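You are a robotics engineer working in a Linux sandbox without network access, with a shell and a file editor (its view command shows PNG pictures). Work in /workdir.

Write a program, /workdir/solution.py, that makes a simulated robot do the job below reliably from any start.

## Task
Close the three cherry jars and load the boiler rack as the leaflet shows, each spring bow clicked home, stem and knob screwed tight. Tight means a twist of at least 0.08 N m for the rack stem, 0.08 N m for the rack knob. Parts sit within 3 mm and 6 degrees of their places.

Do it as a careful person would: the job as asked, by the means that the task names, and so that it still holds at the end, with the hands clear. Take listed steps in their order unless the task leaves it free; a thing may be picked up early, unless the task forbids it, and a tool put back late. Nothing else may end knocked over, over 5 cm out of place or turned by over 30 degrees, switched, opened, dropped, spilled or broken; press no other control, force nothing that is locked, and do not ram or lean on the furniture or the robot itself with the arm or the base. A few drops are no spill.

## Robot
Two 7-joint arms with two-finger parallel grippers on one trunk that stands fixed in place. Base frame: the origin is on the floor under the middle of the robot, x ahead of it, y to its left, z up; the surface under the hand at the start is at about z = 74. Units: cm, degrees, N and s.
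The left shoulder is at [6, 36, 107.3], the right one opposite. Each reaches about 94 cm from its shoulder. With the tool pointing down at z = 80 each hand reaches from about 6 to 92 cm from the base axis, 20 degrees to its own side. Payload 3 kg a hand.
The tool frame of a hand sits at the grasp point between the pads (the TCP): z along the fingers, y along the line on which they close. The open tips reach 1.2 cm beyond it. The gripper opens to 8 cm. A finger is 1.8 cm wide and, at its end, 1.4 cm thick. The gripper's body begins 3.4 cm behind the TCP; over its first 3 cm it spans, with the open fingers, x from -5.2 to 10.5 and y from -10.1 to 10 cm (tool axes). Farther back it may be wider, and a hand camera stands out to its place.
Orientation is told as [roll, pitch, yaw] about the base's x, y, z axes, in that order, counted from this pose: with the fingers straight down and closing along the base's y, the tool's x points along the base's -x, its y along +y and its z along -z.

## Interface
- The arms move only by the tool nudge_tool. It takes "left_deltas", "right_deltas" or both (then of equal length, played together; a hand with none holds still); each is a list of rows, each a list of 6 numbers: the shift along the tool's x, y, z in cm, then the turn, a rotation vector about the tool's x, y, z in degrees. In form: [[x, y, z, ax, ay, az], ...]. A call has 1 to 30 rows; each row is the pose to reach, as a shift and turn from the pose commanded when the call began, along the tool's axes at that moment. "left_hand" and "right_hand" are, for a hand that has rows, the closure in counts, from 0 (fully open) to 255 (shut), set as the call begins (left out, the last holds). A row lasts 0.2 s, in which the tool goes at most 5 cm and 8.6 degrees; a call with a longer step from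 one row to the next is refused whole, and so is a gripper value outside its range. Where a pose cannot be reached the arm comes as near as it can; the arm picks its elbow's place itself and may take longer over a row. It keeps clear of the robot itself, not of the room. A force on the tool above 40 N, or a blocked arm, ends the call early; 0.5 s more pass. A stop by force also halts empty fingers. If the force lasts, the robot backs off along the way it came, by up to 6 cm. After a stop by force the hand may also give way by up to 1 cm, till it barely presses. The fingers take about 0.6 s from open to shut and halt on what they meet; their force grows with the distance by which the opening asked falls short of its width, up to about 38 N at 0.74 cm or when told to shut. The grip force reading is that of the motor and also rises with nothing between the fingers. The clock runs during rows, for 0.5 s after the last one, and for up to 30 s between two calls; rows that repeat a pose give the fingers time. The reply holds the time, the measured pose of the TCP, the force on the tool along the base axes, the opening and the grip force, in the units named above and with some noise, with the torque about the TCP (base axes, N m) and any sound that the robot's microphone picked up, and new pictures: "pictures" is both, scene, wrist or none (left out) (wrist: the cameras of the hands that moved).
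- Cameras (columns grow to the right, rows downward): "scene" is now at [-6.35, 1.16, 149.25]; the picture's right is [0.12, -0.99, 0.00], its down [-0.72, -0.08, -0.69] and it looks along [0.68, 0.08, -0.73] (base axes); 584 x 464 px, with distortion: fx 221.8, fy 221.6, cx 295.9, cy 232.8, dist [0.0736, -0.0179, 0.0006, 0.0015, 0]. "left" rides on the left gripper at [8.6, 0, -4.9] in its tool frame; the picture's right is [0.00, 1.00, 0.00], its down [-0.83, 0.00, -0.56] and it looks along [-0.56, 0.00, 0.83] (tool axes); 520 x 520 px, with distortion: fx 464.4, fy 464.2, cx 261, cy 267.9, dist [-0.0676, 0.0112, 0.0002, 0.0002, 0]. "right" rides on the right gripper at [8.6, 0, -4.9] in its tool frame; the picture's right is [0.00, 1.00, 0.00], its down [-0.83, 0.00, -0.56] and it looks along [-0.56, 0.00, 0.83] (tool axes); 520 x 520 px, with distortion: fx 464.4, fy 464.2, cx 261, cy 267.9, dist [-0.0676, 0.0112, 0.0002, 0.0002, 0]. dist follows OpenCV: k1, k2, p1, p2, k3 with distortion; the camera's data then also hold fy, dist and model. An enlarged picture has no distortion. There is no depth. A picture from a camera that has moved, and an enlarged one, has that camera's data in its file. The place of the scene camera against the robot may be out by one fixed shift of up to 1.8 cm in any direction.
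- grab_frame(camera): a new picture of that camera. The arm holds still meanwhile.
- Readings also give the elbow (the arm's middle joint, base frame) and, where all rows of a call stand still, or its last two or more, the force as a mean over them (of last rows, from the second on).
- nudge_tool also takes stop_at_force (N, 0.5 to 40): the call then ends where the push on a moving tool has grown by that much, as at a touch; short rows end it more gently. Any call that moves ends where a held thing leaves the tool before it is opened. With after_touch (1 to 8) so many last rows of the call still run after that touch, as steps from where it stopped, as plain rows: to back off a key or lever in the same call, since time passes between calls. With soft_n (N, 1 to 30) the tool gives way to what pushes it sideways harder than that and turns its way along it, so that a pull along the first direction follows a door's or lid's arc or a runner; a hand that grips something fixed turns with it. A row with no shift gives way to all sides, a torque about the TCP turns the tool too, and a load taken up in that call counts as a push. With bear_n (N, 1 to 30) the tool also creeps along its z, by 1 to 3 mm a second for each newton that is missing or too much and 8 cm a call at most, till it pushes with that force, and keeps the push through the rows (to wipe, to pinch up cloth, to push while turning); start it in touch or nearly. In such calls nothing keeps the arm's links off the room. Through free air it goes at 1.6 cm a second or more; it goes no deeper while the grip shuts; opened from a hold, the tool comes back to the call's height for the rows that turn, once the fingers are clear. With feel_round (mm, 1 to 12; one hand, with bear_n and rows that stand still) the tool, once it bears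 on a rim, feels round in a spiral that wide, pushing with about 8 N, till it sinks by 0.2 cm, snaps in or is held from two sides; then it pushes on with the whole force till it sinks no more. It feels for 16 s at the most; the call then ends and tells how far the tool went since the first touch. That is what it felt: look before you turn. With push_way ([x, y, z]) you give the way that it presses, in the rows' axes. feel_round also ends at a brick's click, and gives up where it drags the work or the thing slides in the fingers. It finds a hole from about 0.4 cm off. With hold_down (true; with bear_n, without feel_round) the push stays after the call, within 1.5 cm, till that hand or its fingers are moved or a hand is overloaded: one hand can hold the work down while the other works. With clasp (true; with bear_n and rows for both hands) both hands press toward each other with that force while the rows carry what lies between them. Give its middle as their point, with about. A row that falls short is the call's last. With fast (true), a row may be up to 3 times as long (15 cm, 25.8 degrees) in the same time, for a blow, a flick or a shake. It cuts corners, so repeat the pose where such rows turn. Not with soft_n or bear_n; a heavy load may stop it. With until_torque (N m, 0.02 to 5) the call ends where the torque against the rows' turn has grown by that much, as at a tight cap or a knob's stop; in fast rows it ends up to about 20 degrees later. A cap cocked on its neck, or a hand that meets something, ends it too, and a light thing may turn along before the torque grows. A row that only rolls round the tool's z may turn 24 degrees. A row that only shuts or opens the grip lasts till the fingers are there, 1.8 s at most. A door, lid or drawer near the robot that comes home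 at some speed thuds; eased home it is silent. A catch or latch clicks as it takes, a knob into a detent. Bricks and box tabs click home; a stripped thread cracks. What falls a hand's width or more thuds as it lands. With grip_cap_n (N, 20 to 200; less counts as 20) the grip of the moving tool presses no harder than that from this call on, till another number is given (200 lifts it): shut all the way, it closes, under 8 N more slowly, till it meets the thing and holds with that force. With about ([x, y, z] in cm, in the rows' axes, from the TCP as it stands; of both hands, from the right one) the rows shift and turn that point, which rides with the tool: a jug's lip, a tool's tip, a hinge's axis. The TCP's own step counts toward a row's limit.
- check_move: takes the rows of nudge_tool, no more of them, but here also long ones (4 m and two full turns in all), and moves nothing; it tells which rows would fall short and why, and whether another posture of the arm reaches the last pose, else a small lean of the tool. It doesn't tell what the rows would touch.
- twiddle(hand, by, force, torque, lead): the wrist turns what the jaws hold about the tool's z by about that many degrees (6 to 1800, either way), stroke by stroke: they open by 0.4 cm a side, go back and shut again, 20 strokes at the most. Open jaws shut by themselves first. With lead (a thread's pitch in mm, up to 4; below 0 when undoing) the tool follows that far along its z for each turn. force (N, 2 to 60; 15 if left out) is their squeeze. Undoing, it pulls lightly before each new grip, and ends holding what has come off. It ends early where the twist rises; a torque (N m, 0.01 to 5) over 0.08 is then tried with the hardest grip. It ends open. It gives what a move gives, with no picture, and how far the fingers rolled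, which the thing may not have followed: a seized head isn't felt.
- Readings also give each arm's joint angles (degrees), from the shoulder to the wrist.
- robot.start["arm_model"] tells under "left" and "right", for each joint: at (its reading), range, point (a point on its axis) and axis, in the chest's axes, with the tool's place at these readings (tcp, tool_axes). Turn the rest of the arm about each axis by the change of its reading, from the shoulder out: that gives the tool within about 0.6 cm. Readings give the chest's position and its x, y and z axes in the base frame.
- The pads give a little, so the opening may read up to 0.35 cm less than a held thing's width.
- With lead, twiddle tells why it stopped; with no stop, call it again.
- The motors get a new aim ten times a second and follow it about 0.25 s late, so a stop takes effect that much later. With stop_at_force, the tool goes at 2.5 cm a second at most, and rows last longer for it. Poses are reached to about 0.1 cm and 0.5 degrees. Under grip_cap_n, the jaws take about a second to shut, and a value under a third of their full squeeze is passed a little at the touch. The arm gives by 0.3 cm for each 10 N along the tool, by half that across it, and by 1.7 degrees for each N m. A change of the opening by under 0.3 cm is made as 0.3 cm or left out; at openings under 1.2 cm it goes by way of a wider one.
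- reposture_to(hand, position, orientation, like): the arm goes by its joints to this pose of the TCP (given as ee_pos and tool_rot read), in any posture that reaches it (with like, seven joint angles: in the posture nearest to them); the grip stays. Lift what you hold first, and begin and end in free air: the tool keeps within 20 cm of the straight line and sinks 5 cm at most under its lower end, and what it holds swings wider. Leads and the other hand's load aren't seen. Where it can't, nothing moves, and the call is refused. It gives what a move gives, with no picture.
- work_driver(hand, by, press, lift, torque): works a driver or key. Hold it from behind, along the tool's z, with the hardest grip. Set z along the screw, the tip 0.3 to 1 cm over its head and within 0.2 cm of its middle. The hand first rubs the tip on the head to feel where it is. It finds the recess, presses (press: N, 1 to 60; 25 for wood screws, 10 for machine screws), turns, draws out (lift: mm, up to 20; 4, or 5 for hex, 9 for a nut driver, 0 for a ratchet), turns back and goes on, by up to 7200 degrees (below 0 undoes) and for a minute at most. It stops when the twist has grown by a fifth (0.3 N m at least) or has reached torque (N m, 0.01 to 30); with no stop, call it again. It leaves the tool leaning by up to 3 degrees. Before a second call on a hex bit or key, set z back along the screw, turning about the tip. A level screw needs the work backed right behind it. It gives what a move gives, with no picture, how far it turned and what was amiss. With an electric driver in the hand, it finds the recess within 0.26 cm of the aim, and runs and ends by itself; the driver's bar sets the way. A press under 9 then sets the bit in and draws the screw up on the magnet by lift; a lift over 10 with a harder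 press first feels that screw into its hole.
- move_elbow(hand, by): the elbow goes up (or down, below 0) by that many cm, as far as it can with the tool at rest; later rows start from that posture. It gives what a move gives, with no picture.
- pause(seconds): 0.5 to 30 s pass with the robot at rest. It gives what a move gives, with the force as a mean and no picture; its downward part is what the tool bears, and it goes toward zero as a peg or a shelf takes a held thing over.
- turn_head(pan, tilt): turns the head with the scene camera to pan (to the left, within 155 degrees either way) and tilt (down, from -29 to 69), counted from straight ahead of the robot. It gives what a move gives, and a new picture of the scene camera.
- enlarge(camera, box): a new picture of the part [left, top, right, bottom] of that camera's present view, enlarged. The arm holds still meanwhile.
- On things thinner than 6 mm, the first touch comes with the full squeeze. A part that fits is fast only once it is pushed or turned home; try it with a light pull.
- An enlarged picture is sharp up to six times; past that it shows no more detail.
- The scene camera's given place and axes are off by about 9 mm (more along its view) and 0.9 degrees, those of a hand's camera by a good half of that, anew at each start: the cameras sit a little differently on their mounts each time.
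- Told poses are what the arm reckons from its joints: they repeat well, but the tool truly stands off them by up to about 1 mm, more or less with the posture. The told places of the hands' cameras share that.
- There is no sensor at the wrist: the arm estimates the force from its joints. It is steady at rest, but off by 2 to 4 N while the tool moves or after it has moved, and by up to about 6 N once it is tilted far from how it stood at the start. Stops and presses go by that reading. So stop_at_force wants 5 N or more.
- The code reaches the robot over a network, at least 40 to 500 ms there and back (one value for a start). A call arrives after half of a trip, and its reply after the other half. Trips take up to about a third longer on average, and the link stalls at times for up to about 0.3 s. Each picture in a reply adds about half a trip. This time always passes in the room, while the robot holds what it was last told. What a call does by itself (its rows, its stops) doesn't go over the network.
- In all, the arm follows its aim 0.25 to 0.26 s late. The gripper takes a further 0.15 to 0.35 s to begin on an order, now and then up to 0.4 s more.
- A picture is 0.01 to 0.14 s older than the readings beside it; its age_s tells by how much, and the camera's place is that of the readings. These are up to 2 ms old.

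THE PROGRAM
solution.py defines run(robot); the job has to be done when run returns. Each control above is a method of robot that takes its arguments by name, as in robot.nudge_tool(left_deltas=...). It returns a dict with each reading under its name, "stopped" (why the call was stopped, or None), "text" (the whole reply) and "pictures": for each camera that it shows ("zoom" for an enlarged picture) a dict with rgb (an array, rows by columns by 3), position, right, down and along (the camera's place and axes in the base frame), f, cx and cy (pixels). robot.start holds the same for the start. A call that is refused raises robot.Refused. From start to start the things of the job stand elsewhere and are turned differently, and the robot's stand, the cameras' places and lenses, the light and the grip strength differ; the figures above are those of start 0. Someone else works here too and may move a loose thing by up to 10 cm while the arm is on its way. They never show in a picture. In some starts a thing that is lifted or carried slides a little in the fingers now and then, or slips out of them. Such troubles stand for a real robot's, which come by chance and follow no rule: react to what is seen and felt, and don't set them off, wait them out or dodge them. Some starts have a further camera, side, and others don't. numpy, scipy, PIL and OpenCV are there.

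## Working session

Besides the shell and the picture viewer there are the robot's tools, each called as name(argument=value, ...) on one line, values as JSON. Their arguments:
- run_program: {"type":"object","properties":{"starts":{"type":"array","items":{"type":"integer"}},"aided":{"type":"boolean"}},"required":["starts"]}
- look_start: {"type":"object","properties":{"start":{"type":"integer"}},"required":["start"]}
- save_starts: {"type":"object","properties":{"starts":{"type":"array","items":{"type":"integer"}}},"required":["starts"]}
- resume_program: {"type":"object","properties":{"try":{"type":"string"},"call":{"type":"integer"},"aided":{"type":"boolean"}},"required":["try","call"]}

Start 0 reads:
t: 0.0
left_ee_pos: [66.35, 18.95, 103.81]
left_tool_rot: [0.0, 0.0, 0.0]
left_ft_force: [0.0, 0.0, 0.0]
left_wrist_torque: [0.0, 0.0, 0.0]
left_width: 7.99
left_finger_force: 0.1
left_joint angles: [11.9, 15.2, 4.2, 103.4, -1.3, 61.4, 16.6]
left_elbow: [21.81, 32.11, 135.6]
right_ee_pos: [55.83, -27.66, 98.35]
right_tool_rot: [0.0, 0.0, 0.0]
right_ft_force: [0.0, 0.0, 0.0]
right_wrist_torque: [0.0, 0.0, 0.0]
right_width: 7.99
right_finger_force: 0.1
right_joint angles: [5.5, -0.7, 4.0, 133.3, 0.1, 47.3, 9.5]
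right_elbow: [13.8, -34.67, 139.01]
chest position: [-0.0, 0.01, 107.3]
chest axes: [[1.0, -0.0002, 0.0], [0.0002, 1.0, 0.0], [0.0, 0.0, 1.0]]
head pan, tilt: [6.6, 46.6]
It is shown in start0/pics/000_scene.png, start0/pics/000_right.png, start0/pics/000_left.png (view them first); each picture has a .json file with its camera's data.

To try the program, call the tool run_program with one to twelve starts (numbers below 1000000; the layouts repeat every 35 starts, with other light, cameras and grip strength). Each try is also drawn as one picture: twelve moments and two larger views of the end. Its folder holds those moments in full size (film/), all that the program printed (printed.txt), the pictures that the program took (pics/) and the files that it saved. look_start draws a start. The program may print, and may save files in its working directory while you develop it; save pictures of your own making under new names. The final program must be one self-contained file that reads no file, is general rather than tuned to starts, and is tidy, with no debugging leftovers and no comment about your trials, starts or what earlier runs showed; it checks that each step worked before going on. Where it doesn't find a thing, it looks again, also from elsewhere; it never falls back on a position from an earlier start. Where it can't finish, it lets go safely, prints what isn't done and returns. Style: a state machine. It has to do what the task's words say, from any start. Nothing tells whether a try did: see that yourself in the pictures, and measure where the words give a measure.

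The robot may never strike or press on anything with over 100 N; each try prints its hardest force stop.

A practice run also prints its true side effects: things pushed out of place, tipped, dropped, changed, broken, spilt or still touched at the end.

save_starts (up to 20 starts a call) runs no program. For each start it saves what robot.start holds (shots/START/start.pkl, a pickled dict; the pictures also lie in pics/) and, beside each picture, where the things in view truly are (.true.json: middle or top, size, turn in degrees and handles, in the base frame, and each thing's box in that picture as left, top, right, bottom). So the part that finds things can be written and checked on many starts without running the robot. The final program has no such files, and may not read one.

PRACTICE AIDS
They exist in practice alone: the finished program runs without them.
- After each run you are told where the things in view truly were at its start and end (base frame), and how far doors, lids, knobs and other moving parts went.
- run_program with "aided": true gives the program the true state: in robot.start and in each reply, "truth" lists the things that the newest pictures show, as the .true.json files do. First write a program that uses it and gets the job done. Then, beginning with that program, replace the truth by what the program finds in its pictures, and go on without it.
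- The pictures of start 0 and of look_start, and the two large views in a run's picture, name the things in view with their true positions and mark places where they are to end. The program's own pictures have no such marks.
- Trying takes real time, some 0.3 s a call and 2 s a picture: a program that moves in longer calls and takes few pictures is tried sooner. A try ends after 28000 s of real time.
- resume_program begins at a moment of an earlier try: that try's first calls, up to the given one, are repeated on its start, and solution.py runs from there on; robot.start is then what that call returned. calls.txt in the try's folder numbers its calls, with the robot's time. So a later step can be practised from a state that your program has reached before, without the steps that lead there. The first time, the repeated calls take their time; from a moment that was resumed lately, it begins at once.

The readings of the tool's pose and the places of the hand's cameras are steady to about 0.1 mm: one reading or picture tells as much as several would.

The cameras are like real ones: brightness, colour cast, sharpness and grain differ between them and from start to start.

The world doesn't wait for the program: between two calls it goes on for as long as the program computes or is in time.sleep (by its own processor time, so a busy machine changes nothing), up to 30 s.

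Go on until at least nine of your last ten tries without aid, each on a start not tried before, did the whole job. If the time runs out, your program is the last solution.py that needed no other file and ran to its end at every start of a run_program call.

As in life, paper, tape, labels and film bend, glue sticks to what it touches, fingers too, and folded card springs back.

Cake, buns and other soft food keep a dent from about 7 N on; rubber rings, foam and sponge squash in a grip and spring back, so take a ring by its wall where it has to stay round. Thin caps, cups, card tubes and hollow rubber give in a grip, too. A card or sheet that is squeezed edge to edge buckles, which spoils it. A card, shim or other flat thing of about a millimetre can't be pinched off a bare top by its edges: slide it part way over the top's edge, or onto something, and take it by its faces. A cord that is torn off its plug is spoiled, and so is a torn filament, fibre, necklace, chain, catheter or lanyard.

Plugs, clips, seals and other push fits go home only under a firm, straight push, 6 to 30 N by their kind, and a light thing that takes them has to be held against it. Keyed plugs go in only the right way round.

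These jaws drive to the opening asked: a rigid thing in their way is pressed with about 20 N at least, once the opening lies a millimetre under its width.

```bash
cd /workdir; ls -laR . | head -50; cat start0/pics/*.json; nproc; free -g; python3 -V
```

```text
.:
total 16
drwxr-xr-x  4 agent agent 4096 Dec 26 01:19 .
drwxr-xr-x 22 root  root  4096 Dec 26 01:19 ..
drwxr-xr-x  2 agent agent 4096 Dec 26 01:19 pics
drwxr-xr-x  3 agent agent 4096 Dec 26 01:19 start0

./pics:
total 8
drwxr-xr-x 2 agent agent 4096 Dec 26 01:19 .
drwxr-xr-x 4 agent agent 4096 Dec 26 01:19 ..

./start0:
total 12
drwxr-xr-x 3 agent agent 4096 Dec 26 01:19 .
drwxr-xr-x 4 agent agent 4096 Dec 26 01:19 ..
drwxr-xr-x 2 agent agent 4096 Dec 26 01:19 pics

./start0/pics:
total 1060
drwxr-xr-x 2 agent agent   4096 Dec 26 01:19 .
drwxr-xr-x 3 agent agent   4096 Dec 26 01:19 ..
-rw-r--r-- 1 agent agent    271 Jan  1  1970 000_left.json
-rw-r--r-- 1 agent agent 340784 Jan  1  1970 000_left.png
-rw-r--r-- 1 agent agent    273 Jan  1  1970 000_right.json
-rw-r--r-- 1 agent agent 353564 Jan  1  1970 000_right.png
-rw-r--r-- 1 agent agent    270 Jan  1  1970 000_scene.json
-rw-r--r-- 1 agent agent 361695 Jan  1  1970 000_scene.png
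{"position": [57.73, 18.92, 108.73], "right": [0.0002, 1.0, 0.0005], "down": [0.8266, -0.0005, 0.5627], "along": [0.5627, 0.0002, -0.8266], "f": 464.4, "cx": 261.0, "cy": 267.9, "fy": 464.2, "dist": [-0.0676, 0.0112, 0.0002, 0.0002, 0], "model": "radial", "age_s": 0.021}{"position": [47.23, -27.71, 103.24], "right": [0.0016, 1.0, 0.0009], "down": [0.8271, -0.0018, 0.5621], "along": [0.5621, -0.0001, -0.8271], "f": 464.4, "cx": 261.0, "cy": 267.9, "fy": 464.2, "dist": [-0.0676, 0.0112, 0.0002, 0.0002, 0], "model": "radial", "age_s": 0.036}{"position": [-6.35, 1.16, 149.25], "right": [0.115, -0.9934, 0.0], "down": [-0.7214, -0.0835, -0.6875], "along": [0.683, 0.079, -0.7262], "f": 221.8, "cx": 295.9, "cy": 232.8, "fy": 221.6, "dist": [0.0736, -0.0179, 0.0006, 0.0015, 0], "model": "radial", "age_s": 0.023}2
               total        used        free      shared  buff/cache   available
Mem:               3           0           3           0           0           3
Swap:              0           0           0
Python 3.13.15
```

View /workdir/start0/pics/000_scene.png

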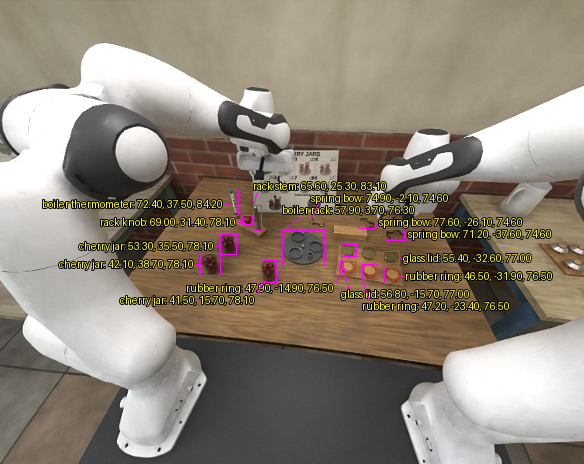

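View /workdir/start0/pics/000_right.png

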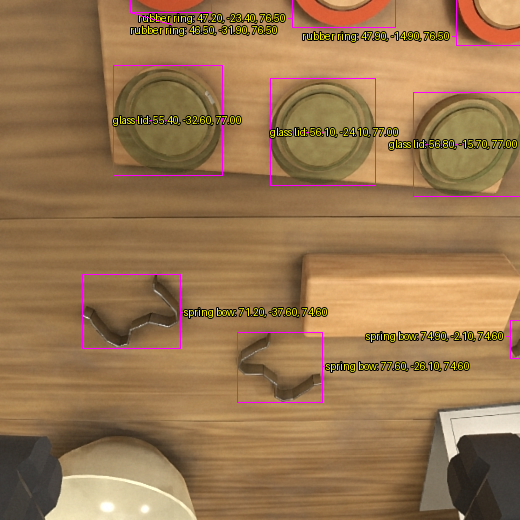

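View /workdir/start0/pics/000_left.png

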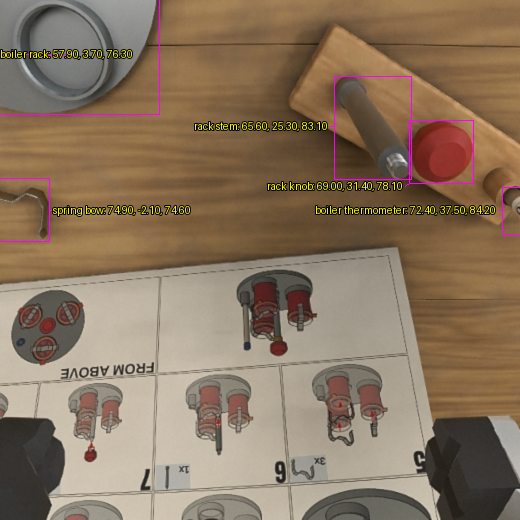

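save_starts(starts=[0,1,2,3,4,5,6,7,8,9,10,11,12,13,14,15,16,17,18,19])

```text
shots/0: start.pkl, pics/000_scene.true.json, pics/000_right.true.json, pics/000_left.true.json
shots/1: start.pkl, pics/000_scene.true.json, pics/000_right.true.json, pics/000_left.true.json
shots/2: start.pkl, pics/000_scene.true.json, pics/000_right.true.json, pics/000_left.true.json, pics/000_side.true.json
shots/3: start.pkl, pics/000_scene.true.json, pics/000_right.true.json, pics/000_left.true.json
shots/4: start.pkl, pics/000_scene.true.json, pics/000_right.true.json, pics/000_left.true.json, pics/000_side.true.json
shots/5: start.pkl, pics/000_scene.true.json, pics/000_right.true.json, pics/000_left.true.json
shots/6: start.pkl, pics/000_scene.true.json, pics/000_right.true.json, pics/000_left.true.json
shots/7: start.pkl, pics/000_scene.true.json, pics/000_right.true.json, pics/000_left.true.json, pics/000_side.true.json
shots/8: start.pkl, pics/000_scene.true.json, pics/000_right.true.json, pics/000_left.true.json, pics/000_side.true.json
shots/9: start.pkl, pics/000_scene.true.json, pics/000_right.true.json, pics/000_left.true.json
shots/10: start.pkl, pics/000_scene.true.json, pics/000_right.true.json, pics/000_left.true.json, pics/000_side.true.json
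shots/11: start.pkl, pics/000_scene.true.json, pics/000_right.true.json, pics/000_left.true.json, pics/000_side.true.json
shots/12: start.pkl, pics/000_scene.true.json, pics/000_right.true.json, pics/000_left.true.json
shots/13: start.pkl, pics/000_scene.true.json, pics/000_right.true.json, pics/000_left.true.json
shots/14: start.pkl, pics/000_scene.true.json, pics/000_right.true.json, pics/000_left.true.json
shots/15: start.pkl, pics/000_scene.true.json, pics/000_right.true.json, pics/000_left.true.json, pics/000_side.true.json
shots/16: start.pkl, pics/000_scene.true.json, pics/000_right.true.json, pics/000_left.true.json
shots/17: start.pkl, pics/000_scene.true.json, pics/000_right.true.json, pics/000_left.true.json, pics/000_side.true.json
shots/18: start.pkl, pics/000_scene.true.json, pics/000_right.true.json, pics/000_left.true.json
shots/19: start.pkl, pics/000_scene.true.json, pics/000_right.true.json, pics/000_left.true.json
```

look_start(start=1)

```text
t: 0.0
left_ee_pos: [47.93, 7.62, 105.02]
left_tool_rot: [0.0, 0.0, 0.0]
left_ft_force: [0.0, 0.0, 0.0]
left_wrist_torque: [0.0, 0.0, 0.0]
left_width: 8.0
left_finger_force: 0.1
left_joint angles: [29.4, -5.7, 4.6, 128.4, 0.5, 57.2, 33.7]
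left_elbow: [10.1, 32.9, 139.6]
right_ee_pos: [45.05, -25.35, 100.65]
right_tool_rot: [0.0, 0.0, 0.0]
right_ft_force: [0.0, 0.0, 0.0]
right_wrist_torque: [0.0, 0.0, 0.0]
right_width: 8.0
right_finger_force: 0.0
right_joint angles: [8.2, -20.0, 7.1, 150.0, 3.2, 49.9, 12.8]
right_elbow: [2.79, -35.41, 139.8]
chest position: [0.01, 0.01, 107.3]
chest axes: [[1.0, 0.0, 0.0], [0.0, 1.0, 0.0], [0.0, 0.0, 1.0]]
head pan, tilt: [2.7, 47.1]
pictures: runs/002_start1/pics/000_scene.png, runs/002_start1/pics/000_right.png, runs/002_start1/pics/000_left.png
```

```bash
cd /workdir; ls -R shots/0 shots/2; cat shots/0/pics/000_scene.true.json; echo; python3 -c "
import pickle
s=pickle.load(open('shots/0/start.pkl','rb'))
for k,v in s.items():
    if k=='pictures':
        for c,p in v.items(): print(c,{a:(b if a!='rgb' else b.shape) for a,b in p.items()})
    else: print(k,v)
"; python3 -c "import cv2,scipy,numpy;print(cv2.__version__,scipy.__version__,numpy.__version__)"; pip list 2>/dev/null
```

```text
shots/0:
pics
start.pkl

shots/0/pics:
000_left.json
000_left.png
000_left.true.json
000_right.json
000_right.png
000_right.true.json
000_scene.json
000_scene.png
000_scene.true.json

shots/2:
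pics
start.pkl

shots/2/pics:
000_left.json
000_left.png
000_left.true.json
000_right.json
000_right.png
000_right.true.json
000_scene.json
000_scene.png
000_scene.true.json
000_side.json
000_side.png
000_side.true.json
{"time_s": 0.0, "things": [{"name": "boiler rack", "centre": [57.9, 3.7, 76.3], "size": [18.4, 18.4, 4.7], "yaw": 179.0, "tilt": 0, "foot_top_z": [74.0, 78.7], "box": [282, 230, 324, 265]}, {"name": "cherry jar", "centre": [42.1, 38.7, 78.1], "size": [5.8, 5.8, 8.2], "yaw": -177.0, "tilt": 0, "foot_top_z": [74.0, 82.2], "box": [200, 253, 220, 275]}, {"name": "rubber ring", "centre": [47.9, -14.9, 76.5], "size": [6.8, 5.8, 0.2], "yaw": 175.0, "tilt": 0, "foot_top_z": [76.4, 76.6], "box": [340, 261, 355, 275]}, {"name": "glass lid", "centre": [56.8, -15.7, 77.0], "size": [5.8, 5.8, 1.2], "yaw": -95.0, "tilt": 0, "foot_top_z": [76.4, 77.6], "box": [341, 244, 356, 256]}, {"name": "cherry jar", "centre": [41.5, 15.7, 78.1], "size": [5.8, 5.8, 8.2], "yaw": -62.0, "tilt": 0, "foot_top_z": [74.0, 82.2], "box": [261, 260, 276, 282]}, {"name": "rubber ring", "centre": [47.2, -23.4, 76.5], "size": [6.8, 5.8, 0.2], "yaw": 175.0, "tilt": 0, "foot_top_z": [76.4, 76.6], "box": [362, 264, 377, 279]}, {"name": "glass lid", "centre": [56.1, -24.1, 77.0], "size": [5.8, 5.8, 1.2], "yaw": -95.0, "tilt": 0, "foot_top_z": [76.4, 77.6]}, {"name": "cherry jar", "centre": [53.3, 35.5, 78.1], "size": [5.8, 5.8, 8.2], "yaw": -82.0, "tilt": 0, "foot_top_z": [74.0, 82.2], "box": [220, 234, 236, 254]}, {"name": "rubber ring", "centre": [46.5, -31.9, 76.5], "size": [6.8, 5.8, 0.2], "yaw": 175.0, "tilt": 0, "foot_top_z": [76.4, 76.6], "box": [384, 267, 401, 283]}, {"name": "glass lid", "centre": [55.4, -32.6, 77.0], "size": [5.8, 5.8, 1.2], "yaw": -95.0, "tilt": 0, "foot_top_z": [76.4, 77.6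], "box": [383, 251, 399, 263]}, {"name": "boiler thermometer", "centre": [72.4, 37.5, 84.2], "size": [1.5, 1.5, 16.4], "yaw": -119.0, "tilt": 0, "foot_top_z": [76.0, 92.4], "box": [229, 189, 238, 215]}, {"name": "spring bow", "centre": [71.2, -37.6, 74.6], "size": [6.9, 1.2, 4.2], "yaw": 117.0, "tilt": 90, "foot_top_z": [74.0, 75.2], "box": [385, 229, 404, 240]}, {"name": "spring bow", "centre": [74.9, -2.1, 74.6], "size": [6.9, 1.2, 4.2], "yaw": -107.0, "tilt": 90, "foot_top_z": [74.0, 75.2], "box": [311, 217, 325, 227]}, {"name": "spring bow", "centre": [77.6, -26.1, 74.6], "size": [6.9, 1.2, 4.2], "yaw": 42.0, "tilt": 90, "foot_top_z": [74.0, 75.2], "box": [359, 217, 375, 228]}, {"name": "rack stem", "centre": [65.6, 25.3, 83.1], "size": [1.9, 1.9, 14.2], "yaw": -119.0, "tilt": 0, "foot_top_z": [76.0, 90.2], "box": [253, 205, 261, 230]}, {"name": "rack knob", "centre": [69.0, 31.4, 78.1], "size": [4.0, 4.0, 4.2], "yaw": -119.0, "tilt": 0, "foot_top_z": [76.0, 80.2], "box": [242, 215, 252, 224]}]}
stopped None
text t: 0.0
left_ee_pos: [66.35, 18.95, 103.81]
left_tool_rot: [0.0, 0.0, 0.0]
left_ft_force: [0.0, 0.0, 0.0]
left_wrist_torque: [0.0, 0.0, 0.0]
left_width: 7.99
left_finger_force: 0.1
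left_joint angles: [11.9, 15.2, 4.2, 103.4, -1.3, 61.4, 16.6]
left_elbow: [21.81, 32.11, 135.6]
right_ee_pos: [55.83, -27.66, 98.35]
right_tool_rot: [0.0, 0.0, 0.0]
right_ft_force: [0.0, 0.0, 0.0]
right_wrist_torque: [0.0, 0.0, 0.0]
right_width: 7.99
right_finger_force: 0.1
right_joint angles: [5.5, -0.7, 4.0, 133.3, 0.1, 47.3, 9.5]
right_elbow: [13.8, -34.67, 139.01]
chest position: [-0.0, 0.01, 107.3]
chest axes: [[1.0, -0.0002, 0.0], [0.0002, 1.0, 0.0], [0.0, 0.0, 1.0]]
head pan, tilt: [6.6, 46.6]
t 0.0
left_ee_pos [66.35, 18.95, 103.81]
left_tool_rot [0.0, 0.0, 0.0]
left_ft_force [0.0, 0.0, 0.0]
left_wrist_torque [0.0, 0.0, 0.0]
left_width 7.99
left_finger_force 0.1
left_joint angles [11.9, 15.2, 4.2, 103.4, -1.3, 61.4, 16.6]
left_elbow [21.81, 32.11, 135.6]
right_ee_pos [55.83, -27.66, 98.35]
right_tool_rot [0.0, 0.0, 0.0]
right_ft_force [0.0, 0.0, 0.0]
right_wrist_torque [0.0, 0.0, 0.0]
right_width 7.99
right_finger_force 0.1
right_joint angles [5.5, -0.7, 4.0, 133.3, 0.1, 47.3, 9.5]
right_elbow [13.8, -34.67, 139.01]
chest position [-0.0, 0.01, 107.3]
chest axes [[1.0, -0.0002, 0.0], [0.0002, 1.0, 0.0], [0.0, 0.0, 1.0]]
head pan, tilt [6.6, 46.6]
scene {'position': array([ -6.35,   1.16, 149.25]), 'right': array([ 0.115 , -0.9934,  0.    ]), 'down': array([-0.7214, -0.0835, -0.6875]), 'along': array([ 0.683 ,  0.079 , -0.7262]), 'f': 221.8, 'cx': 295.9, 'cy': 232.8, 'fy': 221.6, 'dist': array([ 0.0736, -0.0179,  0.0006,  0.0015,  0.    ]), 'model': 'radial', 'age_s': 0.023, 'rgb': (464, 584, 3)}
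right {'position': array([ 47.23, -27.71, 103.24]), 'right': array([1.6e-03, 1.0e+00, 9.0e-04]), 'down': array([ 0.8271, -0.0018,  0.5621]), 'along': array([ 5.621e-01, -1.000e-04, -8.271e-01]), 'f': 464.4, 'cx': 261.0, 'cy': 267.9, 'fy': 464.2, 'dist': array([-0.0676,  0.0112,  0.0002,  0.0002,  0.    ]), 'model': 'radial', 'age_s': 0.036, 'rgb': (520, 520, 3)}
left {'position': array([ 57.73,  18.92, 108.73]), 'right': array([2.e-04, 1.e+00, 5.e-04]), 'down': array([ 8.266e-01, -5.000e-04,  5.627e-01]), 'along': array([ 5.627e-01,  2.000e-04, -8.266e-01]), 'f': 464.4, 'cx': 261.0, 'cy': 267.9, 'fy': 464.2, 'dist': array([-0.0676,  0.0112,  0.0002,  0.0002,  0.    ]), 'model': 'radial', 'age_s': 0.021, 'rgb': (520, 520, 3)}
arm_model {'left': {'at': [11.88, 15.22, 4.24, 103.4, -1.27, 61.39, 16.61], 'range': [[-164.0, 164.0], [-99.0, 99.0], [-164.0, 164.0], [6.0, 174.0], [-164.0, 164.0], [-33.0, 179.0], [-209.0, 119.0]], 'point': [[6.0, 36.0, 0.0], [6.0, 36.0, 0.0], [14.12, 34.29, 30.49], [21.76, 32.06, 28.33], [57.91, 21.48, 17.21], [57.91, 21.48, 17.21], [66.35, 18.97, 6.52]], 'axis': [[0.0, 0.0, -1.0], [0.2059, 0.9786, 0.0], [-0.2568, 0.054, -0.9649], [0.2752, 0.9612, -0.0194], [-0.8417, 0.2506, 0.4783], [0.2854, 0.9584, 0.0], [-0.0006, 0.0001, 1.0]], 'slides': [False, False, False, False, False, False, False], 'tcp': [66.36, 18.97, -3.48], 'tool_axes': [[-1.0, -0.0004, -0.0006], [-0.0004, 1.0, -0.0001], [0.0006, -0.0001, -1.0]]}, 'right': {'at': [5.47, -0.67, 4.04, 133.33, 0.07, 47.33, 9.48], 'range': [[-164.0, 164.0], [-99.0, 99.0], [-164.0, 164.0], [6.0, 174.0], [-164.0, 164.0], [-33.0, 179.0], [-209.0, 119.0]], 'point': [[6.0, -36.0, 0.0], [6.0, -36.0, 0.0], [5.63, -36.04, 31.6], [13.77, -34.67, 31.69], [47.13, -29.1, 11.74], [47.13, -29.1, 11.74], [55.82, -27.66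, 1.04]], 'axis': [[0.0, 0.0, 1.0], [-0.0953, 0.9955, 0.0], [-0.0116, -0.0011, 0.9999], [-0.1651, 0.9863, -0.0008], [0.7253, 0.1209, -0.6777], [-0.1643, 0.9864, 0.0001], [0.0001, 0.0001, -1.0]], 'slides': [False, False, False, False, False, False, False], 'tcp': [55.82, -27.66, -8.96], 'tool_axes': [[-1.0, 0.0005, -0.0001], [0.0005, 1.0, 0.0001], [0.0001, 0.0001, -1.0]]}}
4.12.0 1.16.1 2.3.5
```

View /workdir/runs/002_start1/pics/000_scene.png

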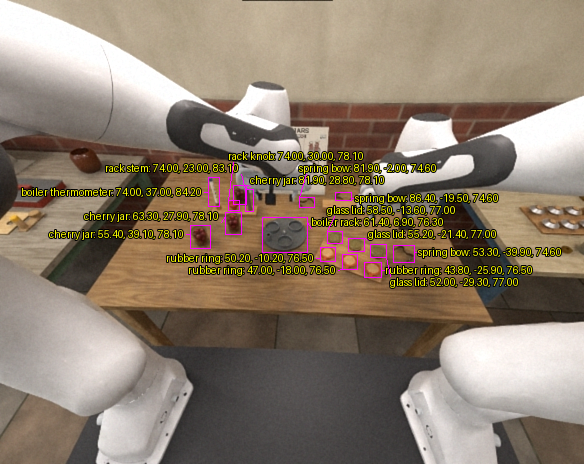

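```bash
cd /workdir; python3 - <<'E'
import json,glob
for s in range(20):
    th={}
    L=[]
    for f in glob.glob(f'shots/{s}/pics/*.true.json'):
        for t in json.load(open(f))['things']:
            k=(t['name'],tuple(t['centre']))
            if k not in th: th[k]=t
    print('--',s)
    for n in ['boiler rack','cherry jar','rubber ring','glass lid','spring bow','rack stem','rack knob','boiler thermometer']:
        print('  ',n,[ (t['centre'],t['yaw'],t['tilt']) for k,t in th.items() if k[0]==n], set(tuple(t['size']) for k,t in th.items() if k[0]==n))
    print('   other',[t for k,t in th.items() if k[0] not in ['boiler rack','cherry jar','rubber ring','glass lid','spring bow','rack stem','rack knob','boiler thermometer']])
E
```

```text
-- 0
   boiler rack [([57.9, 3.7, 76.3], 179.0, 0)] {(18.4, 18.4, 4.7)}
   cherry jar [([42.1, 38.7, 78.1], -177.0, 0), ([41.5, 15.7, 78.1], -62.0, 0), ([53.3, 35.5, 78.1], -82.0, 0)] {(5.8, 5.8, 8.2)}
   rubber ring [([47.9, -14.9, 76.5], 175.0, 0), ([47.2, -23.4, 76.5], 175.0, 0), ([46.5, -31.9, 76.5], 175.0, 0)] {(6.8, 5.8, 0.2)}
   glass lid [([56.8, -15.7, 77.0], -95.0, 0), ([56.1, -24.1, 77.0], -95.0, 0), ([55.4, -32.6, 77.0], -95.0, 0)] {(5.8, 5.8, 1.2)}
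   spring bow [([71.2, -37.6, 74.6], 117.0, 90), ([74.9, -2.1, 74.6], -107.0, 90), ([77.6, -26.1, 74.6], 42.0, 90)] {(6.9, 1.2, 4.2)}
   rack stem [([65.6, 25.3, 83.1], -119.0, 0)] {(1.9, 1.9, 14.2)}
   rack knob [([69.0, 31.4, 78.1], -119.0, 0)] {(4.0, 4.0, 4.2)}
   boiler thermometer [([72.4, 37.5, 84.2], -119.0, 0)] {(1.5, 1.5, 16.4)}
   other []
-- 1
   boiler rack [([61.4, 6.9, 76.3], 97.0, 0)] {(18.4, 18.4, 4.7)}
   cherry jar [([55.4, 39.1, 78.1], 10.0, 0), ([63.3, 27.9, 78.1], -168.0, 0), ([81.9, 28.8, 78.1], -8.0, 0)] {(5.8, 5.8, 8.2)}
   rubber ring [([50.2, -10.2, 76.5], 158.0, 0), ([47.0, -18.0, 76.5], 158.0, 0), ([43.8, -25.9, 76.5], 158.0, 0)] {(6.8, 5.8, 0.2)}
   glass lid [([58.5, -13.6, 77.0], -112.0, 0), ([55.2, -21.4, 77.0], -112.0, 0), ([52.0, -29.3, 77.0], -112.0, 0)] {(5.8, 5.8, 1.2)}
   spring bow [([81.9, -2.0, 74.6], 121.0, 90), ([53.3, -39.9, 74.6], 33.0, 90), ([86.4, -19.5, 74.6], -137.0, 90)] {(6.9, 1.2, 4.2)}
   rack stem [([74.0, 23.0, 83.1], -90.0, 0)] {(1.9, 1.9, 14.2)}
   rack knob [([74.0, 30.0, 78.1], -90.0, 0)] {(4.0, 4.0, 4.2)}
   boiler thermometer [([74.0, 37.0, 84.2], -90.0, 0)] {(1.5, 1.5, 16.4)}
   other []
-- 2
   boiler rack [([55.5, 5.4, 76.3], 171.0, 0)] {(18.4, 18.4, 4.7)}
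   cherry jar [([59.7, 30.5, 78.1], 168.0, 0), ([67.6, 24.4, 78.1], 91.0, 0), ([38.7, 19.6, 78.1], 110.0, 0)] {(5.8, 5.8, 8.2)}
   rubber ring [([48.1, -16.6, 76.5], -152.0, 0), ([52.1, -24.0, 76.5], -152.0, 0), ([56.1, -31.5, 76.5], -152.0, 0)] {(6.8, 5.8, 0.2)}
   glass lid [([59.9, -19.8, 77.0], -62.0, 0), ([64.0, -27.3, 77.0], -62.0, 0)] {(5.8, 5.8, 1.2)}
   spring bow [([78.5, -1.8, 74.6], -144.0, 90), ([92.9, -32.9, 74.6], 8.0, 90), ([69.9, -43.0, 74.6], -141.0, 90)] {(6.9, 1.2, 4.2)}
   rack stem [([76.0, 11.2, 83.1], -92.0, 0)] {(1.9, 1.9, 14.2)}
   rack knob [([76.2, 18.2, 78.1], -92.0, 0)] {(4.0, 4.0, 4.2)}
   boiler thermometer [([76.4, 25.2, 84.2], -92.0, 0)] {(1.5, 1.5, 16.4)}
   other [{'name': 'lid holder', 'centre': [56.2, -21.8, 75.4], 'size': [25.0, 15.6, 2.8], 'yaw': -62.0, 'tilt': 0, 'foot_top_z': [74.0, 76.8], 'box': [345, 229, 387, 263]}]
-- 3
   boiler rack [([56.4, 13.5, 76.3], -99.0, 0)] {(18.4, 18.4, 4.7)}
   cherry jar [([31.4, 19.0, 78.1], -170.0, 0), ([46.0, 37.2, 78.1], -82.0, 0), ([45.1, 52.5, 78.1], -90.0, 0)] {(5.8, 5.8, 8.2)}
   rubber ring [([45.3, -2.9, 76.5], 178.0, 0), ([45.1, -11.4, 76.5], 178.0, 0), ([44.8, -19.9, 76.5], 178.0, 0)] {(6.8, 5.8, 0.2)}
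   glass lid [([54.2, -3.1, 77.0], -92.0, 0), ([54.0, -11.6, 77.0], -92.0, 0), ([53.7, -20.1, 77.0], -92.0, 0)] {(5.8, 5.8, 1.2)}
   spring bow [([72.0, 16.6, 74.6], 115.0, 90), ([65.2, -26.0, 74.6], 59.0, 90), ([77.7, -13.0, 74.6], 141.0, 90)] {(6.9, 1.2, 4.2)}
   rack stem [([58.0, 29.8, 83.1], -77.0, 0)] {(1.9, 1.9, 14.2)}
   rack knob [([56.4, 36.6, 78.1], -77.0, 0)] {(4.0, 4.0, 4.2)}
   boiler thermometer [([54.8, 43.4, 84.2], -77.0, 0)] {(1.5, 1.5, 16.4)}
   other []
-- 4
   boiler rack [([64.5, -3.9, 76.3], -18.0, 0)] {(18.4, 18.4, 4.7)}
   cherry jar [([41.0, 16.9, 78.1], 133.0, 0), ([77.1, 32.0, 78.1], -29.0, 0), ([76.9, 16.3, 78.1], 51.0, 0)] {(5.8, 5.8, 8.2)}
   rubber ring [([45.3, -26.5, 76.5], 172.0, 0), ([44.1, -34.9, 76.5], 172.0, 0), ([42.9, -43.4, 76.5], 172.0, 0)] {(6.8, 5.8, 0.2)}
   glass lid [([54.1, -27.8, 77.0], -98.0, 0), ([52.9, -36.2, 77.0], -98.0, 0), ([51.7, -44.6, 77.0], -98.0, 0)] {(5.8, 5.8, 1.2)}
   spring bow [([75.5, -26.5, 74.6], 103.0, 90), ([66.9, -43.4, 74.6], -158.0, 90), ([68.8, -18.6, 74.6], 178.0, 90)] {(6.9, 1.2, 4.2)}
   rack stem [([56.6, 16.4, 83.1], -106.0, 0)] {(1.9, 1.9, 14.2)}
   rack knob [([58.6, 23.1, 78.1], -106.0, 0)] {(4.0, 4.0, 4.2)}
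   boiler thermometer [([60.6, 29.9, 84.2], -106.0, 0)] {(1.5, 1.5, 16.4)}
   other []
-- 5
   boiler rack [([64.9, 14.2, 76.3], -164.0, 0)] {(18.4, 18.4, 4.7)}
   cherry jar [([80.7, 48.6, 78.1], 94.0, 0), ([53.1, 40.9, 78.1], 176.0, 0), ([45.9, 13.6, 78.1], -156.0, 0)] {(5.8, 5.8, 8.2)}
   rubber ring [([50.2, -8.4, 76.5], -171.0, 0), ([51.5, -16.8, 76.5], -171.0, 0), ([52.8, -25.2, 76.5], -171.0, 0)] {(6.8, 5.8, 0.2)}
   glass lid [([59.0, -7.1, 77.0], -81.0, 0), ([60.3, -15.5, 77.0], -81.0, 0), ([61.6, -23.9, 77.0], -81.0, 0)] {(5.8, 5.8, 1.2)}
   spring bow [([80.7, -3.2, 74.6], -97.0, 90), ([78.8, -21.1, 74.6], 10.0, 90), ([86.7, -12.9, 74.6], 24.0, 90)] {(6.9, 1.2, 4.2)}
   rack stem [([69.8, 36.3, 83.1], -78.0, 0)] {(1.9, 1.9, 14.2)}
   rack knob [([68.3, 43.2, 78.1], -78.0, 0)] {(4.0, 4.0, 4.2)}
   boiler thermometer [([66.9, 50.0, 84.2], -78.0, 0)] {(1.5, 1.5, 16.4)}
   other []
-- 6
   boiler rack [([53.3, 22.2, 76.3], -62.0, 0)] {(18.4, 18.4, 4.7)}
   cherry jar [([74.5, 8.4, 78.1], -170.0, 0), ([63.3, 43.3, 78.1], -137.0, 0), ([73.7, 18.6, 78.1], 108.0, 0)] {(5.8, 5.8, 8.2)}
   rubber ring [([58.8, -3.5, 76.5], 180.0, 0), ([58.8, -12.0, 76.5], 180.0, 0), ([58.8, -20.5, 76.5], 180.0, 0)] {(6.8, 5.8, 0.2)}
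   glass lid [([67.7, -3.5, 77.0], -90.0, 0), ([67.7, -12.0, 77.0], -90.0, 0), ([67.7, -20.5, 77.0], -90.0, 0)] {(5.8, 5.8, 1.2)}
   spring bow [([81.7, -22.0, 74.6], 119.0, 90), ([50.1, 2.4, 74.6], 74.0, 90), ([65.8, -28.5, 74.6], -147.0, 90)] {(6.9, 1.2, 4.2)}
   rack stem [([76.3, 36.0, 83.1], -91.0, 0)] {(1.9, 1.9, 14.2)}
   rack knob [([76.4, 43.0, 78.1], -91.0, 0)] {(4.0, 4.0, 4.2)}
   boiler thermometer [([76.5, 50.0, 84.2], -91.0, 0)] {(1.5, 1.5, 16.4)}
   other []
-- 7
   boiler rack [([55.9, 10.7, 76.3], -153.0, 0)] {(18.4, 18.4, 4.7)}
   cherry jar [([51.0, 32.2, 78.1], 132.0, 0), ([76.1, 9.3, 78.1], -16.0, 0), ([85.8, 34.6, 78.1], 40.0, 0)] {(5.8, 5.8, 8.2)}
   rubber ring [([64.3, -11.5, 76.5], -175.0, 0), ([65.0, -20.0, 76.5], -175.0, 0), ([65.7, -28.4, 76.5], -175.0, 0)] {(6.8, 5.8, 0.2)}
   glass lid [([73.2, -10.8, 77.0], -85.0, 0), ([73.9, -19.2, 77.0], -85.0, 0), ([74.6, -27.7, 77.0], -85.0, 0)] {(5.8, 5.8, 1.2)}
   spring bow [([90.8, -24.8, 74.6], 39.0, 90), ([52.7, -12.9, 74.6], -84.0, 90), ([82.7, -0.8, 74.6], -33.0, 90)] {(6.9, 1.2, 4.2)}
   rack stem [([74.6, 25.3, 83.1], -84.0, 0)] {(1.9, 1.9, 14.2)}
   rack knob [([73.9, 32.3, 78.1], -84.0, 0)] {(4.0, 4.0, 4.2)}
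   boiler thermometer [([73.1, 39.2, 84.2], -84.0, 0)] {(1.5, 1.5, 16.4)}
   other []
-- 8
   boiler rack [([54.8, 2.7, 76.3], -39.0, 0)] {(18.4, 18.4, 4.7)}
   cherry jar [([48.7, 25.8, 78.1], 56.0, 0), ([65.1, 20.6, 78.1], -6.0, 0), ([64.1, 34.7, 78.1], -30.0, 0)] {(5.8, 5.8, 8.2)}
   rubber ring [([49.0, -20.2, 76.5], -168.0, 0), ([50.8, -28.6, 76.5], -168.0, 0), ([52.6, -36.9, 76.5], -168.0, 0)] {(6.8, 5.8, 0.2)}
   glass lid [([57.7, -18.4, 77.0], -78.0, 0), ([59.5, -26.7, 77.0], -78.0, 0), ([61.3, -35.0, 77.0], -78.0, 0)] {(5.8, 5.8, 1.2)}
   spring bow [([72.1, -25.2, 74.6], 96.0, 90), ([73.0, -40.7, 74.6], 44.0, 90), ([86.3, -29.5, 74.6], 80.0, 90)] {(6.9, 1.2, 4.2)}
   rack stem [([77.1, 22.0, 83.1], -111.0, 0)] {(1.9, 1.9, 14.2)}
   rack knob [([79.7, 28.5, 78.1], -111.0, 0)] {(4.0, 4.0, 4.2)}
   boiler thermometer [([82.3, 35.1, 84.2], -111.0, 0)] {(1.5, 1.5, 16.4)}
   other []
-- 9
   boiler rack [([60.7, 6.4, 76.3], 78.0, 0)] {(18.4, 18.4, 4.7)}
   cherry jar [([57.8, 25.1, 78.1], 174.0, 0), ([53.3, 35.5, 78.1], -120.0, 0), ([68.8, 37.7, 78.1], -131.0, 0)] {(5.8, 5.8, 8.2)}
   rubber ring [([64.2, -14.1, 76.5], -176.0, 0), ([64.8, -22.6, 76.5], -176.0, 0), ([65.4, -31.1, 76.5], -176.0, 0)] {(6.8, 5.8, 0.2)}
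   glass lid [([73.1, -13.5, 77.0], -86.0, 0), ([73.7, -21.9, 77.0], -86.0, 0), ([74.3, -30.4, 77.0], -86.0, 0)] {(5.8, 5.8, 1.2)}
   spring bow [([54.0, -16.7, 74.6], 86.0, 90), ([79.2, -3.1, 74.6], -168.0, 90), ([78.6, 10.1, 74.6], 57.0, 90)] {(6.9, 1.2, 4.2)}
   rack stem [([83.5, 22.2, 83.1], -108.0, 0)] {(1.9, 1.9, 14.2)}
   rack knob [([85.7, 28.9, 78.1], -108.0, 0)] {(4.0, 4.0, 4.2)}
   boiler thermometer [([87.9, 35.5, 84.2], -108.0, 0)] {(1.5, 1.5, 16.4)}
   other []
-- 10
   boiler rack [([59.0, 13.1, 76.3], -98.0, 0)] {(18.4, 18.4, 4.7)}
   cherry jar [([44.3, 34.4, 78.1], 134.0, 0), ([33.3, 41.9, 78.1], 109.0, 0), ([39.1, 51.4, 78.1], 106.0, 0)] {(5.8, 5.8, 8.2)}
   rubber ring [([51.0, -7.4, 76.5], 164.0, 0), ([48.6, -15.5, 76.5], 164.0, 0), ([46.3, -23.7, 76.5], 164.0, 0)] {(6.8, 5.8, 0.2)}
   glass lid [([59.5, -9.8, 77.0], -106.0, 0), ([57.2, -18.0, 77.0], -106.0, 0), ([54.8, -26.2, 77.0], -106.0, 0)] {(5.8, 5.8, 1.2)}
   spring bow [([78.9, -18.6, 74.6], 2.0, 90), ([88.4, -6.3, 74.6], 128.0, 90), ([70.2, -23.1, 74.6], 99.0, 90)] {(6.9, 1.2, 4.2)}
   rack stem [([63.9, 29.7, 83.1], -110.0, 0)] {(1.9, 1.9, 14.2)}
   rack knob [([66.2, 36.3, 78.1], -110.0, 0)] {(4.0, 4.0, 4.2)}
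   boiler thermometer [([68.6, 42.8, 84.2], -110.0, 0)] {(1.5, 1.5, 16.4)}
   other []
-- 11
   boiler rack [([71.3, -3.0, 76.3], -4.0, 0)] {(18.4, 18.4, 4.7)}
   cherry jar [([54.2, 39.1, 78.1], 82.0, 0), ([56.1, 11.6, 78.1], -104.0, 0), ([78.6, 40.6, 78.1], -42.0, 0)] {(5.8, 5.8, 8.2)}
   rubber ring [([60.1, -22.7, 76.5], -177.0, 0), ([60.6, -31.2, 76.5], -177.0, 0), ([61.1, -39.7, 76.5], -177.0, 0)] {(6.8, 5.8, 0.2)}
   glass lid [([69.0, -22.1, 77.0], -87.0, 0), ([69.5, -30.6, 77.0], -87.0, 0), ([70.0, -39.1, 77.0], -87.0, 0)] {(5.8, 5.8, 1.2)}
   spring bow [([86.2, -33.5, 74.6], 44.0, 90), ([49.4, -5.9, 74.6], 94.0, 90), ([40.4, -9.0, 74.6], -160.0, 90)] {(6.9, 1.2, 4.2)}
   rack stem [([70.2, 12.8, 83.1], -104.0, 0)] {(1.9, 1.9, 14.2)}
   rack knob [([72.0, 19.6, 78.1], -104.0, 0)] {(4.0, 4.0, 4.2)}
   boiler thermometer [([73.7, 26.4, 84.2], -104.0, 0)] {(1.5, 1.5, 16.4)}
   other []
-- 12
   boiler rack [([69.6, 0.0, 76.3], 1.0, 0)] {(18.4, 18.4, 4.7)}
   cherry jar [([46.0, 7.6, 78.1], 128.0, 0), ([82.4, 24.4, 78.1], 1.0, 0), ([57.0, 22.5, 78.1], -18.0, 0)] {(5.8, 5.8, 8.2)}
   rubber ring [([59.4, -22.3, 76.5], 180.0, 0), ([59.3, -30.8, 76.5], 180.0, 0), ([59.3, -39.3, 76.5], 180.0, 0)] {(6.8, 5.8, 0.2)}
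   glass lid [([68.3, -22.3, 77.0], -90.0, 0), ([68.2, -30.8, 77.0], -90.0, 0), ([68.2, -39.3, 77.0], -90.0, 0)] {(5.8, 5.8, 1.2)}
   spring bow [([78.2, -14.8, 76.7], -6.0, 0), ([36.7, -24.0, 74.6], -114.0, 90), ([88.3, -18.5, 74.6], 98.0, 90)] {(6.9, 1.2, 4.2)}
   rack stem [([72.8, 21.7, 83.1], -83.0, 0)] {(1.9, 1.9, 14.2)}
   rack knob [([71.9, 28.7, 78.1], -83.0, 0)] {(4.0, 4.0, 4.2)}
   boiler thermometer [([71.0, 35.6, 84.2], -83.0, 0)] {(1.5, 1.5, 16.4)}
   other []
-- 13
   boiler rack [([72.3, 15.1, 76.3], -110.0, 0)] {(18.4, 18.4, 4.7)}
   cherry jar [([53.2, 27.7, 78.1], 9.0, 0), ([61.0, 46.8, 78.1], -97.0, 0), ([78.6, 61.4, 78.1], 43.0, 0)] {(5.8, 5.8, 8.2)}
   rubber ring [([58.8, -3.5, 76.5], 180.0, 0), ([58.8, -12.0, 76.5], 180.0, 0), ([58.8, -20.5, 76.5], 180.0, 0)] {(6.8, 5.8, 0.2)}
   glass lid [([67.7, -3.5, 77.0], -90.0, 0), ([67.7, -12.0, 77.0], -90.0, 0), ([67.7, -20.5, 77.0], -90.0, 0)] {(5.8, 5.8, 1.2)}
   spring bow [([42.1, 3.1, 74.6], 6.0, 90), ([45.8, 13.6, 74.6], 105.0, 90), ([81.1, -26.6, 74.6], 69.0, 90)] {(6.9, 1.2, 4.2)}
   rack stem [([74.7, 34.8, 83.1], -86.0, 0)] {(1.9, 1.9, 14.2)}
   rack knob [([74.2, 41.7, 78.1], -86.0, 0)] {(4.0, 4.0, 4.2)}
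   boiler thermometer [([73.6, 48.7, 84.2], -86.0, 0)] {(1.5, 1.5, 16.4)}
   other []
-- 14
   boiler rack [([61.2, 7.2, 76.3], -4.0, 0)] {(18.4, 18.4, 4.7)}
   cherry jar [([44.7, 11.6, 78.1], 98.0, 0), ([36.5, 32.2, 78.1], 158.0, 0), ([45.8, 38.4, 78.1], -101.0, 0)] {(5.8, 5.8, 8.2)}
   rubber ring [([41.5, -15.0, 76.5], -160.0, 0), ([44.4, -22.9, 76.5], -160.0, 0), ([47.4, -30.9, 76.5], -160.0, 0)] {(6.8, 5.8, 0.2)}
   glass lid [([49.9, -11.9, 77.0], -70.0, 0), ([52.8, -19.9, 77.0], -70.0, 0), ([55.7, -27.9, 77.0], -70.0, 0)] {(5.8, 5.8, 1.2)}
   spring bow [([70.1, -36.8, 74.6], -10.0, 90), ([75.4, -7.4, 74.6], 94.0, 90), ([78.0, -19.9, 74.6], -83.0, 90)] {(6.9, 1.2, 4.2)}
   rack stem [([66.9, 23.9, 83.1], -101.0, 0)] {(1.9, 1.9, 14.2)}
   rack knob [([68.2, 30.8, 78.1], -101.0, 0)] {(4.0, 4.0, 4.2)}
   boiler thermometer [([69.5, 37.7, 84.2], -101.0, 0)] {(1.5, 1.5, 16.4)}
   other []
-- 15
   boiler rack [([60.1, 5.5, 76.3], 11.0, 0)] {(18.4, 18.4, 4.7)}
   cherry jar [([75.6, 30.1, 78.1], 113.0, 0), ([77.5, 20.5, 78.1], -13.0, 0), ([68.2, 48.9, 78.1], 89.0, 0)] {(5.8, 5.8, 8.2)}
   rubber ring [([51.7, -11.8, 76.5], 179.0, 0), ([51.6, -20.3, 76.5], 179.0, 0), ([51.4, -28.8, 76.5], 179.0, 0)] {(6.8, 5.8, 0.2)}
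   glass lid [([60.6, -12.0, 77.0], -91.0, 0), ([60.5, -20.5, 77.0], -91.0, 0), ([60.3, -29.0, 77.0], -91.0, 0)] {(5.8, 5.8, 1.2)}
   spring bow [([42.0, -29.7, 74.6], 153.0, 90), ([82.8, -29.8, 74.6], 159.0, 90), ([77.6, 1.3, 74.6], 34.0, 90)] {(6.9, 1.2, 4.2)}
   rack stem [([65.7, 22.8, 83.1], -80.0, 0)] {(1.9, 1.9, 14.2)}
   rack knob [([64.5, 29.7, 78.1], -80.0, 0)] {(4.0, 4.0, 4.2)}
   boiler thermometer [([63.3, 36.6, 84.2], -80.0, 0)] {(1.5, 1.5, 16.4)}
   other []
-- 16
   boiler rack [([69.1, 14.2, 76.3], 170.0, 0)] {(18.4, 18.4, 4.7)}
   cherry jar [([81.6, 59.0, 78.1], 174.0, 0), ([52.6, 36.8, 78.1], 11.0, 0), ([42.3, 42.4, 78.1], 165.0, 0)] {(5.8, 5.8, 8.2)}
   rubber ring [([51.2, -6.2, 76.5], -171.0, 0), ([52.5, -14.6, 76.5], -171.0, 0), ([53.8, -23.0, 76.5], -171.0, 0)] {(6.8, 5.8, 0.2)}
   glass lid [([60.0, -4.9, 77.0], -81.0, 0), ([61.3, -13.3, 77.0], -81.0, 0), ([62.6, -21.7, 77.0], -81.0, 0)] {(5.8, 5.8, 1.2)}
   spring bow [([60.5, -32.9, 74.6], 39.0, 90), ([86.4, -9.5, 74.6], -123.0, 90), ([81.8, -25.0, 74.6], 54.0, 90)] {(6.9, 1.2, 4.2)}
   rack stem [([69.8, 34.2, 83.1], -79.0, 0)] {(1.9, 1.9, 14.2)}
   rack knob [([68.5, 41.1, 78.1], -79.0, 0)] {(4.0, 4.0, 4.2)}
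   boiler thermometer [([67.2, 48.0, 84.2], -79.0, 0)] {(1.5, 1.5, 16.4)}
   other []
-- 17
   boiler rack [([61.6, 7.1, 76.3], 178.0, 0)] {(18.4, 18.4, 4.7)}
   cherry jar [([41.0, 2.3, 78.1], -143.0, 0), ([41.5, 22.1, 78.1], 94.0, 0), ([62.3, 33.5, 78.1], 32.0, 0)] {(5.8, 5.8, 8.2)}
   rubber ring [([47.2, -10.2, 76.5], -176.0, 0), ([47.8, -18.6, 76.5], -176.0, 0), ([48.4, -27.1, 76.5], -176.0, 0)] {(6.8, 5.8, 0.2)}
   glass lid [([56.1, -9.5, 77.0], -86.0, 0), ([56.7, -18.0, 77.0], -86.0, 0), ([57.3, -26.5, 77.0], -86.0, 0)] {(5.8, 5.8, 1.2)}
   spring bow [([77.9, 4.7, 74.6], -97.0, 90), ([79.1, -10.6, 74.6], -93.0, 90), ([76.0, -30.2, 74.6], -178.0, 90)] {(6.9, 1.2, 4.2)}
   rack stem [([78.0, 27.2, 83.1], -75.0, 0)] {(1.9, 1.9, 14.2)}
   rack knob [([76.1, 34.0, 78.1], -75.0, 0)] {(4.0, 4.0, 4.2)}
   boiler thermometer [([74.3, 40.7, 84.2], -75.0, 0)] {(1.5, 1.5, 16.4)}
   other []
-- 18
   boiler rack [([56.4, -4.0, 76.3], -151.0, 0)] {(18.4, 18.4, 4.7)}
   cherry jar [([76.2, 4.1, 78.1], 119.0, 0), ([44.3, 13.5, 78.1], -78.0, 0), ([71.3, 37.4, 78.1], 177.0, 0)] {(5.8, 5.8, 8.2)}
   rubber ring [([59.9, -26.0, 76.5], 179.0, 0), ([59.7, -34.5, 76.5], 179.0, 0), ([59.6, -43.0, 76.5], 179.0, 0)] {(6.8, 5.8, 0.2)}
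   glass lid [([68.8, -26.2, 77.0], -91.0, 0), ([68.7, -34.7, 77.0], -91.0, 0), ([68.5, -43.2, 77.0], -91.0, 0)] {(5.8, 5.8, 1.2)}
   spring bow [([87.7, -28.9, 74.6], -178.0, 90), ([46.5, -22.4, 74.6], -109.0, 90), ([83.4, -46.5, 74.6], 57.0, 90)] {(6.9, 1.2, 4.2)}
   rack stem [([69.5, 14.1, 83.1], -70.0, 0)] {(1.9, 1.9, 14.2)}
   rack knob [([67.1, 20.6, 78.1], -70.0, 0)] {(4.0, 4.0, 4.2)}
   boiler thermometer [([64.8, 27.2, 84.2], -70.0, 0)] {(1.5, 1.5, 16.4)}
   other []
-- 19
   boiler rack [([42.3, 10.8, 76.3], -86.0, 0)] {(18.4, 18.4, 4.7)}
   cherry jar [([49.5, 26.1, 78.1], 22.0, 0), ([75.2, 23.7, 78.1], 117.0, 0), ([55.8, 38.4, 78.1], 116.0, 0)] {(5.8, 5.8, 8.2)}
   rubber ring [([43.7, -9.1, 76.5], -163.0, 0), ([46.2, -17.2, 76.5], -163.0, 0), ([48.6, -25.3, 76.5], -163.0, 0)] {(6.8, 5.8, 0.2)}
   glass lid [([52.3, -6.5, 77.0], -73.0, 0), ([54.7, -14.6, 77.0], -73.0, 0), ([57.2, -22.7, 77.0], -73.0, 0)] {(5.8, 5.8, 1.2)}
   spring bow [([69.0, -35.4, 74.6], 157.0, 90), ([75.3, -22.4, 74.6], 2.0, 90), ([64.7, 5.6, 74.6], -29.0, 90)] {(6.9, 1.2, 4.2)}
   rack stem [([64.8, 23.5, 83.1], -90.0, 0)] {(1.9, 1.9, 14.2)}
   rack knob [([64.9, 30.5, 78.1], -90.0, 0)] {(4.0, 4.0, 4.2)}
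   boiler thermometer [([64.9, 37.5, 84.2], -90.0, 0)] {(1.5, 1.5, 16.4)}
   other []
```

```bash
cd /workdir; mkdir -p dev; cat > solution.py <<'E'
import numpy as np, cv2
from scipy.spatial.transform import Rotation as Rot
R0=np.diag([-1.,1,-1])
def rot(rpy): return Rot.from_euler('xyz',rpy,degrees=True).as_matrix()@R0
class A:
    def __init__(s,robot): s.r=robot; s.last=robot.start
    def pose(s,h): return np.array(s.last[h+'_ee_pos']),rot(s.last[h+'_tool_rot'])
    def go(s,h,p,rpy,**k):
        R1=rot(rpy)
        for it in range(6):
            p0,Rr=s.pose(h)
            d=Rr.T@(np.array(p)-p0); w=Rot.from_matrix(Rr.T@R1).as_rotvec(degrees=True)
            n=int(max(np.ceil(np.linalg.norm(d)/4.5),np.ceil(np.linalg.norm(w)/8),1))
            rows=[list(np.r_[d,w]*(i+1)/n) for i in range(min(n,30))]
            s.last=s.r.nudge_tool(**{h+'_deltas':rows},**k)
            if n<=30: break
        print(h,p,rpy,s.last[h+'_ee_pos'],s.last[h+'_tool_rot'],s.last['stopped'])
def run(robot):
    a=A(robot)
    a.go('left',[45,45,115],[0,0,0])
    a.go('right',[45,-45,115],[0,0,0])
    r=robot.grab_frame(camera='scene'); print(r['text'])
    r=robot.enlarge(camera='scene',box=[255,135,355,225]); print(r['text']); print({k:v for k,v in r['pictures']['zoom'].items() if k!='rgb'},r['pictures']['zoom']['rgb'].shape)
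    r=robot.enlarge(camera='scene',box=[190,170,420,300])
    r=robot.enlarge(camera='scene',box=[190,180,290,290])
    r=robot.enlarge(camera='scene',box=[320,200,420,290])
    a.go('left',[62,10,108],[0,-20,0])
    robot.grab_frame(camera='left')
    for b in ([0,0,260,260],[260,0,520,260],[0,200,260,460],[260,200,520,460]):
        robot.enlarge(camera='left',box=b)
    a.go('left',[45,3,100],[0,0,0])
    robot.grab_frame(camera='left')
    r=robot.enlarge(camera='left',box=[100,100,420,420]);print({k:v for k,v in r['pictures']['zoom'].items() if k!='rgb'},r['pictures']['zoom']['rgb'].shape)
E
```

```text
(no output)
```

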